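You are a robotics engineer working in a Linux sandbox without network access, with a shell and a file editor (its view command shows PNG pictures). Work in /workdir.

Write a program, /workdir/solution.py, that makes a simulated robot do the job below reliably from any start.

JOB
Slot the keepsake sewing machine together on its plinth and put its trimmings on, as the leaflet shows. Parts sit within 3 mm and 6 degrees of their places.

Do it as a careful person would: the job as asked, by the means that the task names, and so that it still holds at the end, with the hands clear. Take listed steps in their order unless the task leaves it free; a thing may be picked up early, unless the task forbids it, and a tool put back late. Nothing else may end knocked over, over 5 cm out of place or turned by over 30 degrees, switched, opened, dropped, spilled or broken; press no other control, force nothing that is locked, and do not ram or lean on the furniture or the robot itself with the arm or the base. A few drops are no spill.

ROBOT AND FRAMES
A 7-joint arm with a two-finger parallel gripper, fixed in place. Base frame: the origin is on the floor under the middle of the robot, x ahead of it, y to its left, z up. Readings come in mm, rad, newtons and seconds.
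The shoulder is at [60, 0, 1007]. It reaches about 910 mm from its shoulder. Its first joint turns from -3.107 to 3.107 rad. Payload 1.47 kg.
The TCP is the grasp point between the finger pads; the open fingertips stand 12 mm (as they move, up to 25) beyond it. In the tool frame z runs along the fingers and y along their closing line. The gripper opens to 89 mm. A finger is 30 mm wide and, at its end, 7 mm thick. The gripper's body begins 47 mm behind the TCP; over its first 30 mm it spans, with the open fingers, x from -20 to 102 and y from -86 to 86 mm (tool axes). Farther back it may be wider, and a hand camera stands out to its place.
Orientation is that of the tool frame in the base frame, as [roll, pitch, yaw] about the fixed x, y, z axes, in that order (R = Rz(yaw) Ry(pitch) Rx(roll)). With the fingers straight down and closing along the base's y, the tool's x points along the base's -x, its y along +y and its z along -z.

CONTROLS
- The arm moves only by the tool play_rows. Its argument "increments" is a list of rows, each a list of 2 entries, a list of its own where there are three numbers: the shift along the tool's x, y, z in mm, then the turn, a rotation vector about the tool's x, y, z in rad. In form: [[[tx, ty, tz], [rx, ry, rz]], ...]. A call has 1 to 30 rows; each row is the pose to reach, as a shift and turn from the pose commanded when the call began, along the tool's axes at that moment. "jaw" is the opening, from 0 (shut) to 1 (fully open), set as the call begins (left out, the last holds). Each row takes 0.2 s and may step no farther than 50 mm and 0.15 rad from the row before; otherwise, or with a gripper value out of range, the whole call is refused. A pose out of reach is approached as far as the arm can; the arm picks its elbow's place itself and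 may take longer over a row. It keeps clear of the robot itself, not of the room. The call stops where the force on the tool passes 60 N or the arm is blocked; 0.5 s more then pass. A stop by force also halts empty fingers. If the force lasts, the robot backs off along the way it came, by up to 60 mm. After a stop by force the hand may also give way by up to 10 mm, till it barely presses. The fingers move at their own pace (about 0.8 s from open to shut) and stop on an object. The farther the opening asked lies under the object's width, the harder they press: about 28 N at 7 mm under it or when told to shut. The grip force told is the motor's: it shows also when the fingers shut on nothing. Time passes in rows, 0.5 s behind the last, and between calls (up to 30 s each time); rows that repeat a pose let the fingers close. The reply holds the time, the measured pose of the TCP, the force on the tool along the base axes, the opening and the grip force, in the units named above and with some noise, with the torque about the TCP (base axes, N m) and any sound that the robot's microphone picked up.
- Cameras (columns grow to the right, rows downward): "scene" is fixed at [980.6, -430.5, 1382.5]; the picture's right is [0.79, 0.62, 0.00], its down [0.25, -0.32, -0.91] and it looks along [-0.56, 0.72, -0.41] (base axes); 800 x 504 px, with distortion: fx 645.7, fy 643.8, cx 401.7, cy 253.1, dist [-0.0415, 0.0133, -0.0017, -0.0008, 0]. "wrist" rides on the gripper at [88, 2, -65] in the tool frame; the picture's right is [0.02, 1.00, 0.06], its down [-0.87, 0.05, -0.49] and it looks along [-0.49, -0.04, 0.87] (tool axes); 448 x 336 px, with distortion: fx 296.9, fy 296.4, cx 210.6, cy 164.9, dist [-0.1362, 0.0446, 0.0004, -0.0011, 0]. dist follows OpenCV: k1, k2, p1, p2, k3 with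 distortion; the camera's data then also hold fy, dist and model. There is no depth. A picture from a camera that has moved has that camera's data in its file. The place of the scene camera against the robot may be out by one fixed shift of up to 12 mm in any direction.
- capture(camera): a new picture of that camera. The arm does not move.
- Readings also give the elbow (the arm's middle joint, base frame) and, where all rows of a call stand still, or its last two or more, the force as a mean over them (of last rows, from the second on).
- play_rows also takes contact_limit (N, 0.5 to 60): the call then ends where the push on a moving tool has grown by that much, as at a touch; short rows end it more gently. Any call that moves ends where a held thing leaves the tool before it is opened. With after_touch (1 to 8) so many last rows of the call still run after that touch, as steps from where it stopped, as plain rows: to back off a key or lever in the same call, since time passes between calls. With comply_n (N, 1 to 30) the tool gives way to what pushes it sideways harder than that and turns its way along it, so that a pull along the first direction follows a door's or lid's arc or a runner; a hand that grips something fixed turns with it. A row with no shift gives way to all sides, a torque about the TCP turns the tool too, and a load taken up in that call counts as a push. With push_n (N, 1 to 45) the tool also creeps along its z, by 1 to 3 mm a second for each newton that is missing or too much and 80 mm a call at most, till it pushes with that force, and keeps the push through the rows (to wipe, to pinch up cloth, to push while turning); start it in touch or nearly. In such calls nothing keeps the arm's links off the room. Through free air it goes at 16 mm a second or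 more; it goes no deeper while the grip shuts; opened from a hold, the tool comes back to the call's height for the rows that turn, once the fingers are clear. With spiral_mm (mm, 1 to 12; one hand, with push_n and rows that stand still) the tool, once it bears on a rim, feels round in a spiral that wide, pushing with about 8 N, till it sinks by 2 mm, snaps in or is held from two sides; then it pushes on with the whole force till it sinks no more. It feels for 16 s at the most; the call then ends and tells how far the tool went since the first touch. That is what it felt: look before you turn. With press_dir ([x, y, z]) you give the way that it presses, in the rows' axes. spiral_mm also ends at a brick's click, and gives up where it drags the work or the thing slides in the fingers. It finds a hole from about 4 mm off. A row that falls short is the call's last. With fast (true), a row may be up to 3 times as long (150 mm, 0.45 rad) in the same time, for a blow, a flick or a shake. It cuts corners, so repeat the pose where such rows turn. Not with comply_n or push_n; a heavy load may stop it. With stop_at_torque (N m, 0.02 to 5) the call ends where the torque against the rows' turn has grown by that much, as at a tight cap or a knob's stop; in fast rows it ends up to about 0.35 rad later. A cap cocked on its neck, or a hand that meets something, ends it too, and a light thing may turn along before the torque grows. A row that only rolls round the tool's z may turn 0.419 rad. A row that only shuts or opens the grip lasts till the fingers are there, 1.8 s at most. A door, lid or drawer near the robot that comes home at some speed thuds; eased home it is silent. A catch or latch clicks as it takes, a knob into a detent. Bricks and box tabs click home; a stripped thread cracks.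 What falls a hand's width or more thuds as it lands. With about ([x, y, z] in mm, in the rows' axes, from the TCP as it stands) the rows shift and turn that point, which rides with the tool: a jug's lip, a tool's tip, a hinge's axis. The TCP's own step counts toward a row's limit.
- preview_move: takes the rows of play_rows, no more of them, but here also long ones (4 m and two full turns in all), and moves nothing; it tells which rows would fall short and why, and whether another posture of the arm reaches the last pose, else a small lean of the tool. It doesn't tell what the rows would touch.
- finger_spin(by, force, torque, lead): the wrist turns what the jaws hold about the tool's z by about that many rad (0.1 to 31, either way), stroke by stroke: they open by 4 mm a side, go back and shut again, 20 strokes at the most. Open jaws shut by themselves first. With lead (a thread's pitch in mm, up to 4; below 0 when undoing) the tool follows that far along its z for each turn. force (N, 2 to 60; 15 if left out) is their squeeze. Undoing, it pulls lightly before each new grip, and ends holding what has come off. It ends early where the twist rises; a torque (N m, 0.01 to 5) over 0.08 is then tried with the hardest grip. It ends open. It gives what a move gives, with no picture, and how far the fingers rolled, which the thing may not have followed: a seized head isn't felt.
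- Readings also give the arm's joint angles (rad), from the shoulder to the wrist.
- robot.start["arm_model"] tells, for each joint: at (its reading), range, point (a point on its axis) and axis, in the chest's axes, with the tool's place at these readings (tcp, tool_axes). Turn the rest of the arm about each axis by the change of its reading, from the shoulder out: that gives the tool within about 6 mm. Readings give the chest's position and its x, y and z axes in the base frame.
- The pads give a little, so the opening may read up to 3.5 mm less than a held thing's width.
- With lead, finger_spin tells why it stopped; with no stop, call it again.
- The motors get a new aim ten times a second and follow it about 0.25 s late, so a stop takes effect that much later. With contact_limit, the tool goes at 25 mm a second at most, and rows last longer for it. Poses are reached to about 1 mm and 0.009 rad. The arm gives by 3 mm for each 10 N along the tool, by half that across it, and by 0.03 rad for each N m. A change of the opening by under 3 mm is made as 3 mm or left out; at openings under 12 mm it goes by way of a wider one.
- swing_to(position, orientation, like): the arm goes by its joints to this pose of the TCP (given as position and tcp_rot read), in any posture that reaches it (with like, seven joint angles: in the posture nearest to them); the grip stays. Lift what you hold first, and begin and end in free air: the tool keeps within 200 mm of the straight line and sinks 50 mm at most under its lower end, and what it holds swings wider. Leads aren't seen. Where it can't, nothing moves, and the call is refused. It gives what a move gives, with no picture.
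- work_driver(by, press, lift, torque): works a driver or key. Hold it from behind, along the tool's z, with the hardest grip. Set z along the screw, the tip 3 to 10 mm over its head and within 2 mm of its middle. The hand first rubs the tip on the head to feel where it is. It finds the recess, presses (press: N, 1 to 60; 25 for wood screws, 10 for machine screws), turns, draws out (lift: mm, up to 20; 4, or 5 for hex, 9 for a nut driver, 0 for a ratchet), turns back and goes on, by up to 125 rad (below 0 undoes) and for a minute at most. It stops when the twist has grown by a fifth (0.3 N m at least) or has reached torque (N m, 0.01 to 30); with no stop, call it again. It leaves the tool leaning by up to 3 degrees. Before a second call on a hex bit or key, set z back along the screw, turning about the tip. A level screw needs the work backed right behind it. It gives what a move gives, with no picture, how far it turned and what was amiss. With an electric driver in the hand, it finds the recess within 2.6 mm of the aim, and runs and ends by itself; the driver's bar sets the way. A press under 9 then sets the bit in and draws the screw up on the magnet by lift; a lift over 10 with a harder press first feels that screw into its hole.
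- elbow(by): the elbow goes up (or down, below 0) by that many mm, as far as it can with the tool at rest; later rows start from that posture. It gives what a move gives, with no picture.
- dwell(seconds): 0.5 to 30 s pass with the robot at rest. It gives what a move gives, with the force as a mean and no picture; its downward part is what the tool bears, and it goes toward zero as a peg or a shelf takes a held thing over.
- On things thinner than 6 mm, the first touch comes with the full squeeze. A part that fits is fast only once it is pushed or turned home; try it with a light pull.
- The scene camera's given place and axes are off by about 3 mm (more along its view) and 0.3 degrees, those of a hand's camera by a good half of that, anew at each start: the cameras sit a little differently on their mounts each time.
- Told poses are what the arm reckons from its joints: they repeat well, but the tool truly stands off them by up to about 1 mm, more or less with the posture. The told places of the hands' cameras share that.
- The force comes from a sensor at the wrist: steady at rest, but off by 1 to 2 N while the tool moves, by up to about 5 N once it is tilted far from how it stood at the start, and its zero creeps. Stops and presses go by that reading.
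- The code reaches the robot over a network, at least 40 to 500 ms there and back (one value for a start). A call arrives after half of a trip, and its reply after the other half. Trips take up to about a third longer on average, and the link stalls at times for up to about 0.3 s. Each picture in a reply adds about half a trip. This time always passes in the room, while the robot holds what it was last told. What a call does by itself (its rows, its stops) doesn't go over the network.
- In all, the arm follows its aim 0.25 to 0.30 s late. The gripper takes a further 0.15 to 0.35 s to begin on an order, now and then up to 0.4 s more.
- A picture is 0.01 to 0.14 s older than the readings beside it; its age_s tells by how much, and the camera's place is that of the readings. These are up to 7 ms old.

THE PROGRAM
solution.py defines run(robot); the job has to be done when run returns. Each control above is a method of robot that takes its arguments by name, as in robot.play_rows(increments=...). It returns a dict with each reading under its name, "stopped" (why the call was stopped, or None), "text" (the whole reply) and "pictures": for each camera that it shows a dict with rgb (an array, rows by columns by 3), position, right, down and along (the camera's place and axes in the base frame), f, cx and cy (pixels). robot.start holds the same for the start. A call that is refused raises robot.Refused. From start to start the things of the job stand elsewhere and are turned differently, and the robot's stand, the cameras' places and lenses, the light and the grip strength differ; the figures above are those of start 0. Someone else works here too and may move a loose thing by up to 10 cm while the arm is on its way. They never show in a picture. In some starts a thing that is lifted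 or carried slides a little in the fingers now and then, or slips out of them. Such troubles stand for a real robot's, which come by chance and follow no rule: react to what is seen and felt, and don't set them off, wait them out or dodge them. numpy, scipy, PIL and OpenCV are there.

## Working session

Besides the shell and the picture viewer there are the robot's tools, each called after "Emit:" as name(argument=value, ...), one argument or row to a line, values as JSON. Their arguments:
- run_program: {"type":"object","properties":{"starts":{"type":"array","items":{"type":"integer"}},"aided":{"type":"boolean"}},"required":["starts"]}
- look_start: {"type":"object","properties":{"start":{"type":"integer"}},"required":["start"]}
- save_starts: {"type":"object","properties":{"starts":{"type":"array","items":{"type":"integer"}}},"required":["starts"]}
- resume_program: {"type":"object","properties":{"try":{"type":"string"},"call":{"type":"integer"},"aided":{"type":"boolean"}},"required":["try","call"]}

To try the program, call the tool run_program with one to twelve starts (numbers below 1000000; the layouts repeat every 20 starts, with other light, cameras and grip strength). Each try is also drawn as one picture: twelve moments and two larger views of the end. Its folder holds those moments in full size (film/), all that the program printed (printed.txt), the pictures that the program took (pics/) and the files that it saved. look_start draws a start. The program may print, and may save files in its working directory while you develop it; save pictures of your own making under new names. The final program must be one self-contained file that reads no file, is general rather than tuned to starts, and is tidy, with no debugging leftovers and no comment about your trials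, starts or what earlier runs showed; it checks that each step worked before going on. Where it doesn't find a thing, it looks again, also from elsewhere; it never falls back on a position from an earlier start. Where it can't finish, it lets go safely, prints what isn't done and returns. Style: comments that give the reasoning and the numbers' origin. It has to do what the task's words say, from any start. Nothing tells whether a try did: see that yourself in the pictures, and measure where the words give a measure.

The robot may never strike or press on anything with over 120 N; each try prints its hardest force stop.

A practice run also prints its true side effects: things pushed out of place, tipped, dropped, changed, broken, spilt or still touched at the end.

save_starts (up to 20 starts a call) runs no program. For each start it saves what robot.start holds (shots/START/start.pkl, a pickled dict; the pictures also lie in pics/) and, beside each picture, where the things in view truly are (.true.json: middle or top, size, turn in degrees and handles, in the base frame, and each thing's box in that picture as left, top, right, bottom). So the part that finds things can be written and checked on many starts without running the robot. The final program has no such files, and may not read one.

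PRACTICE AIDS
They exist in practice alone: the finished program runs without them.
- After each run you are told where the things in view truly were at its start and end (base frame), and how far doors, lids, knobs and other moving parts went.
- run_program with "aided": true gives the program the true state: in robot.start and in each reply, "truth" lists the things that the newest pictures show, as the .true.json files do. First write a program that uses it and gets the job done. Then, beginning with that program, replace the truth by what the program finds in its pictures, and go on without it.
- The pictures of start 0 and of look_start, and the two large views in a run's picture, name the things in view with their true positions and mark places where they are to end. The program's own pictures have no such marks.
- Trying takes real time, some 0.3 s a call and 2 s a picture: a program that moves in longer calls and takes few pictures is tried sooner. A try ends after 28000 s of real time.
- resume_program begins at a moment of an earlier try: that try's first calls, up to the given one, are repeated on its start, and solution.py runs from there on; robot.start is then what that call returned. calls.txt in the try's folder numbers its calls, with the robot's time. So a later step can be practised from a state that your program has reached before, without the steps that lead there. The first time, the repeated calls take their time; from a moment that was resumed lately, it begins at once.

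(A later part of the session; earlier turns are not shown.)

Emit:
run_program(
  starts=[208,209,210,211,212,213,214,215],
  aided=false,
)

```text
start 208: the program ran to its end; ended at 623 s after 341 calls; force stops 0; side effects: none; picture: runs/036_start208/film.png
truly, at the start (base frame, mm): slotted plinth middle [552.0, 349.0, 749.0], turned -53.0 degrees; machine side middle [484.0, 532.0, 789.0], turned -65.0 degrees; machine side middle [440.0, 511.0, 789.0], turned -65.0 degrees; pink head plate middle [372.0, 535.0, 760.0], turned 115.0 degrees; hand wheel middle [408.0, 458.0, 763.0], turned 115.0 degrees; heart sign middle [343.0, 473.0, 761.0], turned 115.0 degrees; spool deck middle [704.0, 150.0, 746.0], turned 159.0 degrees; yellow miniature spool middle [648.0, 105.0, 746.0], turned -46.0 degrees; purple miniature spool middle [842.0, 262.0, 746.0], turned 131.0 degrees; pink pincushion middle [509.0, 186.0, 749.0], turned 8.0 degrees; silver thimble middle [409.0, 309.0, 746.0], turned 2.0 degrees; grey parts stand middle [412.0, 506.0, 743.0], turned -65.0 degrees; keepsake leaflet middle [708.0, 458.0, 878.0], turned -53.0 degrees; small cream petal ring middle [251.0, 576.0, 744.0], turned 18.0 degrees; leaf spray middle [357.0, 653.0, 742.0], turned -51.0 degrees
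truly, at the end (base frame, mm): slotted plinth middle [552.0, 349.0, 749.0], turned -53.0 degrees; machine side middle [557.0, 344.0, 789.0], turned -53.0 degrees; machine side middle [576.0, 358.0, 789.0], turned -53.0 degrees; pink head plate middle [536.0, 393.0, 829.0], turned -143.0 degrees; hand wheel middle [602.0, 304.0, 822.0], turned 37.0 degrees; heart sign middle [525.0, 329.0, 761.0], turned -53.0 degrees; spool deck middle [576.0, 339.0, 843.0], turned 127.0 degrees; yellow miniature spool middle [567.0, 351.0, 846.0], turned -88.0 degrees; purple miniature spool middle [585.0, 327.0, 846.0], turned 179.0 degrees; pink pincushion middle [495.0, 379.0, 764.0], turned -15.0 degrees; silver thimble middle [565.0, 285.0, 762.0], turned 113.0 degrees; grey parts stand middle [412.0, 506.0, 743.0], turned -65.0 degrees; keepsake leaflet middle [708.0, 458.0, 878.0], turned -53.0 degrees; small cream petal ring middle [251.0, 576.0, 744.0], turned 18.0 degrees; leaf spray middle [357.0, 653.0, 742.0], turned -51.0 degrees

start 209: the program ran to its end; ended at 664 s after 359 calls; force stops 0; side effects: none; picture: runs/036_start209/film.png
truly, at the start (base frame, mm): slotted plinth middle [168.0, 496.0, 746.0], turned -124.0 degrees; machine side middle [22.0, 591.0, 785.0], turned -19.0 degrees; machine side middle [7.0, 545.0, 785.0], turned -19.0 degrees; pink head plate middle [-57.0, 513.0, 757.0], turned 161.0 degrees; hand wheel middle [22.0, 486.0, 760.0], turned 161.0 degrees; heart sign middle [-33.0, 451.0, 757.0], turned 161.0 degrees; spool deck middle [381.0, 310.0, 743.0], turned 26.0 degrees; yellow miniature spool middle [354.0, 378.0, 743.0], turned -135.0 degrees; purple miniature spool middle [107.0, 346.0,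 743.0], turned -9.0 degrees; pink pincushion middle [269.0, 453.0, 745.0], turned -131.0 degrees; silver thimble middle [279.0, 351.0, 743.0], turned 173.0 degrees; keepsake leaflet middle [311.0, 619.0, 878.0], turned -30.0 degrees; grey rest middle [369.0, 424.0, 739.0], turned -16.0 degrees; grey parts stand middle [-9.0, 522.0, 740.0], turned -19.0 degrees
truly, at the end (base frame, mm): slotted plinth middle [170.0, 497.0, 746.0], turned -124.0 degrees; machine side middle [168.0, 490.0, 785.0], turned -124.0 degrees; machine side middle [187.0, 477.0, 785.0], turned -124.0 degrees; pink head plate middle [206.0, 525.0, 824.0], turned 146.0 degrees; hand wheel middle [145.0, 436.0, 817.0], turned 145.0 degrees; heart sign middle [143.0, 515.0, 757.0], turned -124.0 degrees; spool deck middle [169.0, 471.0, 838.0], turned 55.0 degrees; yellow miniature spool middle [177.0, 483.0, 842.0], turned -179.0 degrees; purple miniature spool middle [160.0, 459.0, 842.0], turned -43.0 degrees; pink pincushion middle [181.0, 560.0, 761.0], turned -35.0 degrees; silver thimble middle [115.0, 464.0, 758.0], turned -110.0 degrees; keepsake leaflet middle [311.0, 619.0, 878.0], turned -30.0 degrees; grey rest middle [369.0, 424.0, 739.0], turned -16.0 degrees; grey parts stand middle [-9.0, 522.0, 740.0], turned -19.0 degrees

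start 210: the program ran to its end; ended at 3801 s after 1545 calls; force stops 0; side effects: none; picture: runs/036_start210/film.png
truly, at the start (base frame, mm): slotted plinth middle [500.0, 293.0, 755.0], turned -28.0 degrees; machine side middle [404.0, 534.0, 794.0], turned -54.0 degrees; machine side middle [365.0, 505.0, 794.0], turned -54.0 degrees; pink head plate middle [294.0, 514.0, 765.0], turned 126.0 degrees; hand wheel middle [344.0, 447.0, 768.0], turned 126.0 degrees; heart sign middle [278.0, 450.0, 766.0], turned 126.0 degrees; spool deck middle [348.0, 308.0, 752.0], turned -13.0 degrees; yellow miniature spool middle [735.0, 231.0, 752.0], turned 77.0 degrees; purple miniature spool middle [400.0, 209.0, 752.0], turned -101.0 degrees; pink pincushion middle [557.0, 362.0, 754.0], turned 144.0 degrees; silver thimble middle [510.0, 187.0, 751.0], turned 124.0 degrees; grey parts stand middle [339.0, 494.0, 749.0], turned -54.0 degrees; keepsake leaflet middle [640.0, 457.0, 881.0], turned -56.0 degrees; small cream petal ring middle [193.0, 608.0, 749.0], turned 13.0 degrees; leaf spray middle [307.0, 674.0, 747.0], turned -56.0 degrees
truly, at the end (base frame, mm): slotted plinth middle [500.0, 291.0, 755.0], turned -28.0 degrees; machine side middle [507.0, 290.0, 794.0], turned -29.0 degrees; machine side middle [518.0, 310.0, 794.0], turned -29.0 degrees; pink head plate middle [467.0, 325.0, 833.0], turned 62.0 degrees; hand wheel middle [563.0, 272.0, 827.0], turned 62.0 degrees; heart sign middle [278.0, 449.0, 766.0], turned 126.0 degrees; spool deck middle [525.0, 293.0, 847.0], turned -28.0 degrees; yellow miniature spool middle [735.0, 231.0, 752.0], turned 77.0 degrees; purple miniature spool middle [513.0, 300.0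, 851.0], turned -56.0 degrees; pink pincushion middle [557.0, 362.0, 754.0], turned 144.0 degrees; silver thimble middle [510.0, 187.0, 751.0], turned 124.0 degrees; grey parts stand middle [339.0, 494.0, 749.0], turned -54.0 degrees; keepsake leaflet middle [640.0, 457.0, 881.0], turned -56.0 degrees; small cream petal ring middle [193.0, 608.0, 749.0], turned 13.0 degrees; leaf spray middle [307.0, 674.0, 747.0], turned -56.0 degrees
Looking again: the purple spool is nowhere to be seen.
Looking again: the purple spool is nowhere to be seen.
Looking again: the purple spool is nowhere to be seen.
Looking again: the purple spool is nowhere to be seen.
Looking again: the purple spool is not where it was.
Looking again: the purple spool is nowhere to be seen.
Looking again: the purple spool is nowhere to be seen.
Looking again: the purple spool is not where it was.
Looking again: the purple spool is not where it was.
Looking again: the purple spool is nowhere to be seen.
Looking again: the purple spool is nowhere to be seen.
Looking again: the purple spool is nowhere to be seen.
Stopped: the purple spool could not be put in its place.  Not done: purple spool, thimble, pincushion, heart sign.

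start 211: the program ran to its end; ended at 2361 s after 1253 calls; force stops 0; side effects: none; picture: runs/036_start211/film.png
truly, at the start (base frame, mm): slotted plinth middle [434.0, 332.0, 758.0], turned 130.0 degrees; machine side middle [307.0, 517.0, 797.0], turned -39.0 degrees; machine side middle [277.0, 480.0, 797.0], turned -39.0 degrees; pink head plate middle [271.0, 419.0, 769.0], turned -39.0 degrees; hand wheel middle [207.0, 471.0, 772.0], turned -39.0 degrees; heart sign middle [208.0, 405.0, 769.0], turned 141.0 degrees; spool deck middle [478.0, 164.0, 755.0], turned 77.0 degrees; yellow miniature spool middle [303.0, 264.0, 755.0], turned -22.0 degrees; purple miniature spool middle [396.0, 147.0, 755.0], turned 52.0 degrees; pink pincushion middle [631.0, 208.0, 757.0], turned 33.0 degrees; silver thimble middle [380.0, 230.0, 755.0], turned 54.0 degrees; grey rest middle [564.0, 185.0, 753.0], turned -65.0 degrees
truly, at the end (base frame, mm): slotted plinth middle [450.0, 334.0, 758.0], turned 139.0 degrees; machine side middle [444.0, 337.0, 797.0], turned 139.0 degrees; machine side middle [429.0, 319.0, 797.0], turned 139.0 degrees; pink head plate middle [475.0, 295.0, 836.0], turned -131.0 degrees; hand wheel middle [393.0, 365.0, 829.0], turned 49.0 degrees; heart sign middle [207.0, 405.0, 769.0], turned 141.0 degrees; spool deck middle [426.0, 337.0, 849.0], turned 139.0 degrees; yellow miniature spool middle [437.0, 328.0, 853.0], turned -6.0 degrees; purple miniature spool middle [415.0, 347.0, 853.0], turned 33.0 degrees; pink pincushion middle [631.0, 208.0, 757.0], turned 33.0 degrees; silver thimble middle [424.0, 392.0, 770.0], turned 99.0 degrees; grey rest middle [564.0, 185.0, 753.0], turned -65.0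 degrees
Looking again: the hand was held up.
Looking again: stopped in row 6: the held thing left the tool; the commanded pose is now the measured one.
Looking again: the thimble does not sit right.
Looking again: the thimble does not sit right.
Looking again: the thimble does not sit right.
Looking again: the thimble does not sit right.
Looking again: the thimble does not sit right.
Looking again: the thimble does not sit right.
Looking again: the thimble does not sit right.
Looking again: the thimble does not sit right.
Looking again: the thimble does not sit right.
Looking again: the thimble does not sit right.
Looking again: the thimble does not sit right.
Looking again: the thimble does not sit right.
Stopped: the thimble could not be put in its place.  Not done: thimble, pincushion, heart sign.

start 212: the program ran to its end; ended at 910 s after 552 calls; force stops 0; side effects: none; picture: runs/036_start212/film.png
truly, at the start (base frame, mm): slotted plinth middle [325.0, 321.0, 750.0], turned 24.0 degrees; machine side middle [169.0, 528.0, 789.0], turned -32.0 degrees; machine side middle [144.0, 488.0, 789.0], turned -32.0 degrees; pink head plate middle [76.0, 472.0, 761.0], turned 148.0 degrees; hand wheel middle [145.0, 428.0, 764.0], turned 148.0 degrees; heart sign middle [84.0, 407.0, 761.0], turned 148.0 degrees; spool deck middle [539.0, 217.0, 754.0], turned -61.0 degrees; yellow miniature spool middle [400.0, 421.0, 748.0], turned 178.0 degrees; pink pincushion middle [388.0, 210.0, 750.0], turned -100.0 degrees; silver thimble middle [504.0, 304.0, 747.0], turned -177.0 degrees; grey rest middle [479.0, 247.0, 743.0], turned -30.0 degrees; keepsake leaflet middle [435.0, 535.0, 891.0], turned -37.0 degrees
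truly, at the end (base frame, mm): slotted plinth middle [327.0, 323.0, 750.0], turned 24.0 degrees; machine side middle [332.0, 328.0, 789.0], turned 24.0 degrees; machine side middle [323.0, 349.0, 789.0], turned 24.0 degrees; pink head plate middle [282.0, 318.0, 827.0], turned 114.0 degrees; hand wheel middle [380.0, 361.0, 820.0], turned 114.0 degrees; heart sign middle [340.0, 294.0, 761.0], turned -156.0 degrees; spool deck middle [341.0, 344.0, 840.0], turned -156.0 degrees; yellow miniature spool middle [328.0, 338.0, 844.0], turned 119.0 degrees; purple miniature spool middle [354.0, 350.0, 844.0], turned 68.0 degrees; pink pincushion middle [286.0, 276.0, 765.0], turned -110.0 degrees; silver thimble middle [390.0, 321.0, 762.0], turned -80.0 degrees; grey rest middle [479.0, 247.0, 743.0], turned -30.0 degrees; keepsake leaflet middle [435.0, 535.0, 891.0], turned -37.0 degrees
Looking again: the spool deck is not where it was.

start 213: the program ran to its end; ended at 754 s after 424 calls; force stops 0; side effects: none; picture: runs/036_start213/film.png
truly, at the start (base frame, mm): slotted plinth middle [411.0, 223.0, 763.0], turned 42.0 degrees; machine side middle [243.0, 475.0, 803.0], turned -42.0 degrees; machine side middle [210.0, 438.0, 803.0], turned -42.0 degrees; pink head plate middle [138.0, 433.0, 774.0], turned 138.0 degrees; hand wheel middle [201.0, 376.0, 777.0], turned 138.0 degrees; heart sign middle [135.0, 366.0, 775.0], turned 138.0 degrees; spool deck middle [543.0, 151.0, 761.0], turned 5.0 degrees; yellow miniature spool middle [451.0, 117.0, 761.0], turned 56.0 degrees; purple miniature spool middle [458.0, 63.0, 761.0], turned -42.0 degrees; pink pincushion middle [311.0, 384.0, 763.0], turned 146.0 degrees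; silver thimble middle [398.0, 355.0, 760.0], turned -27.0 degrees; keepsake leaflet middle [492.0, 477.0, 885.0], turned -41.0 degrees; grey parts stand middle [187.0, 422.0, 758.0], turned -42.0 degrees; leaf spray middle [121.0, 584.0, 755.0], turned -40.0 degrees; small cream petal ring middle [31.0, 489.0, 758.0], turned 29.0 degrees
truly, at the end (base frame, mm): slotted plinth middle [414.0, 222.0, 763.0], turned 43.0 degrees; machine side middle [418.0, 228.0, 803.0], turned 43.0 degrees; machine side middle [402.0, 246.0, 803.0], turned 43.0 degrees; pink head plate middle [372.0, 202.0, 843.0], turned 133.0 degrees; hand wheel middle [453.0, 277.0, 836.0], turned 133.0 degrees; heart sign middle [437.0, 198.0, 775.0], turned 42.0 degrees; spool deck middle [421.0, 247.0, 857.0], turned 43.0 degrees; yellow miniature spool middle [410.0, 237.0, 861.0], turned 100.0 degrees; purple miniature spool middle [432.0, 258.0, 861.0], turned -14.0 degrees; pink pincushion middle [390.0, 161.0, 778.0], turned -16.0 degrees; silver thimble middle [476.0, 243.0, 776.0], turned -29.0 degrees; keepsake leaflet middle [492.0, 477.0, 885.0], turned -41.0 degrees; grey parts stand middle [187.0, 422.0, 758.0], turned -42.0 degrees; leaf spray middle [121.0, 584.0, 755.0], turned -40.0 degrees; small cream petal ring middle [31.0, 489.0, 758.0], turned 29.0 degrees
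Looking again: the fingers missed the pincushion.

start 214: the program ran to its end; ended at 3686 s after 2207 calls; force stops 0; side effects: none; picture: runs/036_start214/film.png
truly, at the start (base frame, mm): slotted plinth middle [491.0, 361.0, 758.0], turned -93.0 degrees; machine side middle [317.0, 558.0, 798.0], turned -31.0 degrees; machine side middle [292.0, 517.0, 798.0], turned -31.0 degrees; pink head plate middle [223.0, 498.0, 769.0], turned 149.0 degrees; hand wheel middle [295.0, 455.0, 772.0], turned 149.0 degrees; heart sign middle [233.0, 432.0, 769.0], turned 149.0 degrees; spool deck middle [619.0, 326.0, 763.0], turned 73.0 degrees; yellow miniature spool middle [367.0, 306.0, 755.0], turned 75.0 degrees; purple miniature spool middle [540.0, 177.0, 755.0], turned 18.0 degrees; pink pincushion middle [372.0, 449.0, 758.0], turned -125.0 degrees; silver thimble middle [578.0, 243.0, 755.0], turned -146.0 degrees; grey rest middle [594.0, 325.0, 750.0], turned -77.0 degrees
truly, at the end (base frame, mm): slotted plinth middle [489.0, 339.0, 758.0], turned -94.0 degrees; machine side middle [490.0, 332.0, 798.0], turned -94.0 degrees; machine side middle [513.0, 331.0, 798.0], turned -94.0 degrees; pink head plate middle [505.0, 383.0, 837.0], turned 176.0 degrees; hand wheel middle [498.0, 274.0, 830.0], turned 176.0 degrees; heart sign middle [233.0, 432.0, 769.0], turned 149.0 degrees; spool deck middle [509.0, 308.0, 856.0], turned -97.0 degrees; yellow miniature spool middle [502.0, 333.0, 860.0], turned 173.0 degrees; purple miniature spool middle [540.0, 177.0, 755.0], turned 18.0 degrees; pink pincushion middle [372.0, 449.0, 758.0], turned -125.0 degrees; silver thimble middle [578.0, 243.0, 755.0], turned -146.0 degrees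; grey rest middle [593.0, 325.0, 750.0], turned -77.0 degrees
Looking again: the spool deck does not sit right.
Looking again: the spool deck does not sit right.
Looking again: the yellow spool does not sit right.
Looking again: the yellow spool does not sit right.
Looking again: the yellow spool does not sit right.
Looking again: the fingers missed the yellow spool.
Looking again: the yellow spool does not sit right.
Looking again: the yellow spool does not sit right.
Looking again: the fingers missed the yellow spool.
Looking again: the yellow spool does not sit right.
Looking again: the yellow spool does not sit right.
Looking again: the yellow spool does not sit right.
Looking again: the yellow spool does not sit right.
Looking again: the yellow spool does not sit right.
Stopped: the yellow spool could not be put in its place.  Not done: yellow spool, purple spool, thimble, pincushion, heart sign.

start 215: the program ran to its end; ended at 626 s after 380 calls; force stops 0; side effects: none; picture: runs/036_start215/film.png
truly, at the start (base frame, mm): slotted plinth middle [281.0, 342.0, 752.0], turned -128.0 degrees; machine side middle [129.0, 558.0, 790.0], turned -42.0 degrees; machine side middle [97.0, 523.0, 790.0], turned -42.0 degrees; pink head plate middle [88.0, 464.0, 763.0], turned 138.0 degrees; hand wheel middle [28.0, 519.0, 765.0], turned -42.0 degrees; heart sign middle [25.0, 454.0, 763.0], turned 138.0 degrees; spool deck middle [510.0, 208.0, 749.0], turned 86.0 degrees; yellow miniature spool middle [447.0, 172.0, 749.0], turned -78.0 degrees; purple miniature spool middle [356.0, 177.0, 749.0], turned 113.0 degrees; pink pincushion middle [369.0, 218.0, 752.0], turned -116.0 degrees; silver thimble middle [395.0, 153.0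, 749.0], turned -95.0 degrees; grey rest middle [463.0, 321.0, 747.0], turned -70.0 degrees; ribbed parts board middle [688.0, -98.0, 746.0], turned -69.0 degrees
truly, at the end (base frame, mm): slotted plinth middle [280.0, 342.0, 752.0], turned -128.0 degrees; machine side middle [278.0, 336.0, 790.0], turned -128.0 degrees; machine side middle [295.0, 322.0, 790.0], turned -128.0 degrees; pink head plate middle [318.0, 368.0, 829.0], turned 142.0 degrees; hand wheel middle [251.0, 284.0, 822.0], turned -39.0 degrees; heart sign middle [255.0, 362.0, 763.0], turned 52.0 degrees; spool deck middle [278.0, 317.0, 842.0], turned 51.0 degrees; yellow miniature spool middle [286.0, 329.0, 846.0], turned -28.0 degrees; purple miniature spool middle [269.0, 307.0, 846.0], turned 76.0 degrees; pink pincushion middle [295.0, 402.0, 767.0], turned -111.0 degrees; silver thimble middle [224.0, 315.0, 764.0], turned -178.0 degrees; grey rest middle [463.0, 321.0, 747.0], turned -70.0 degrees; ribbed parts board middle [688.0, -98.0, 746.0], turned -69.0 degrees
Looking again: the spool deck is not where it was.
```

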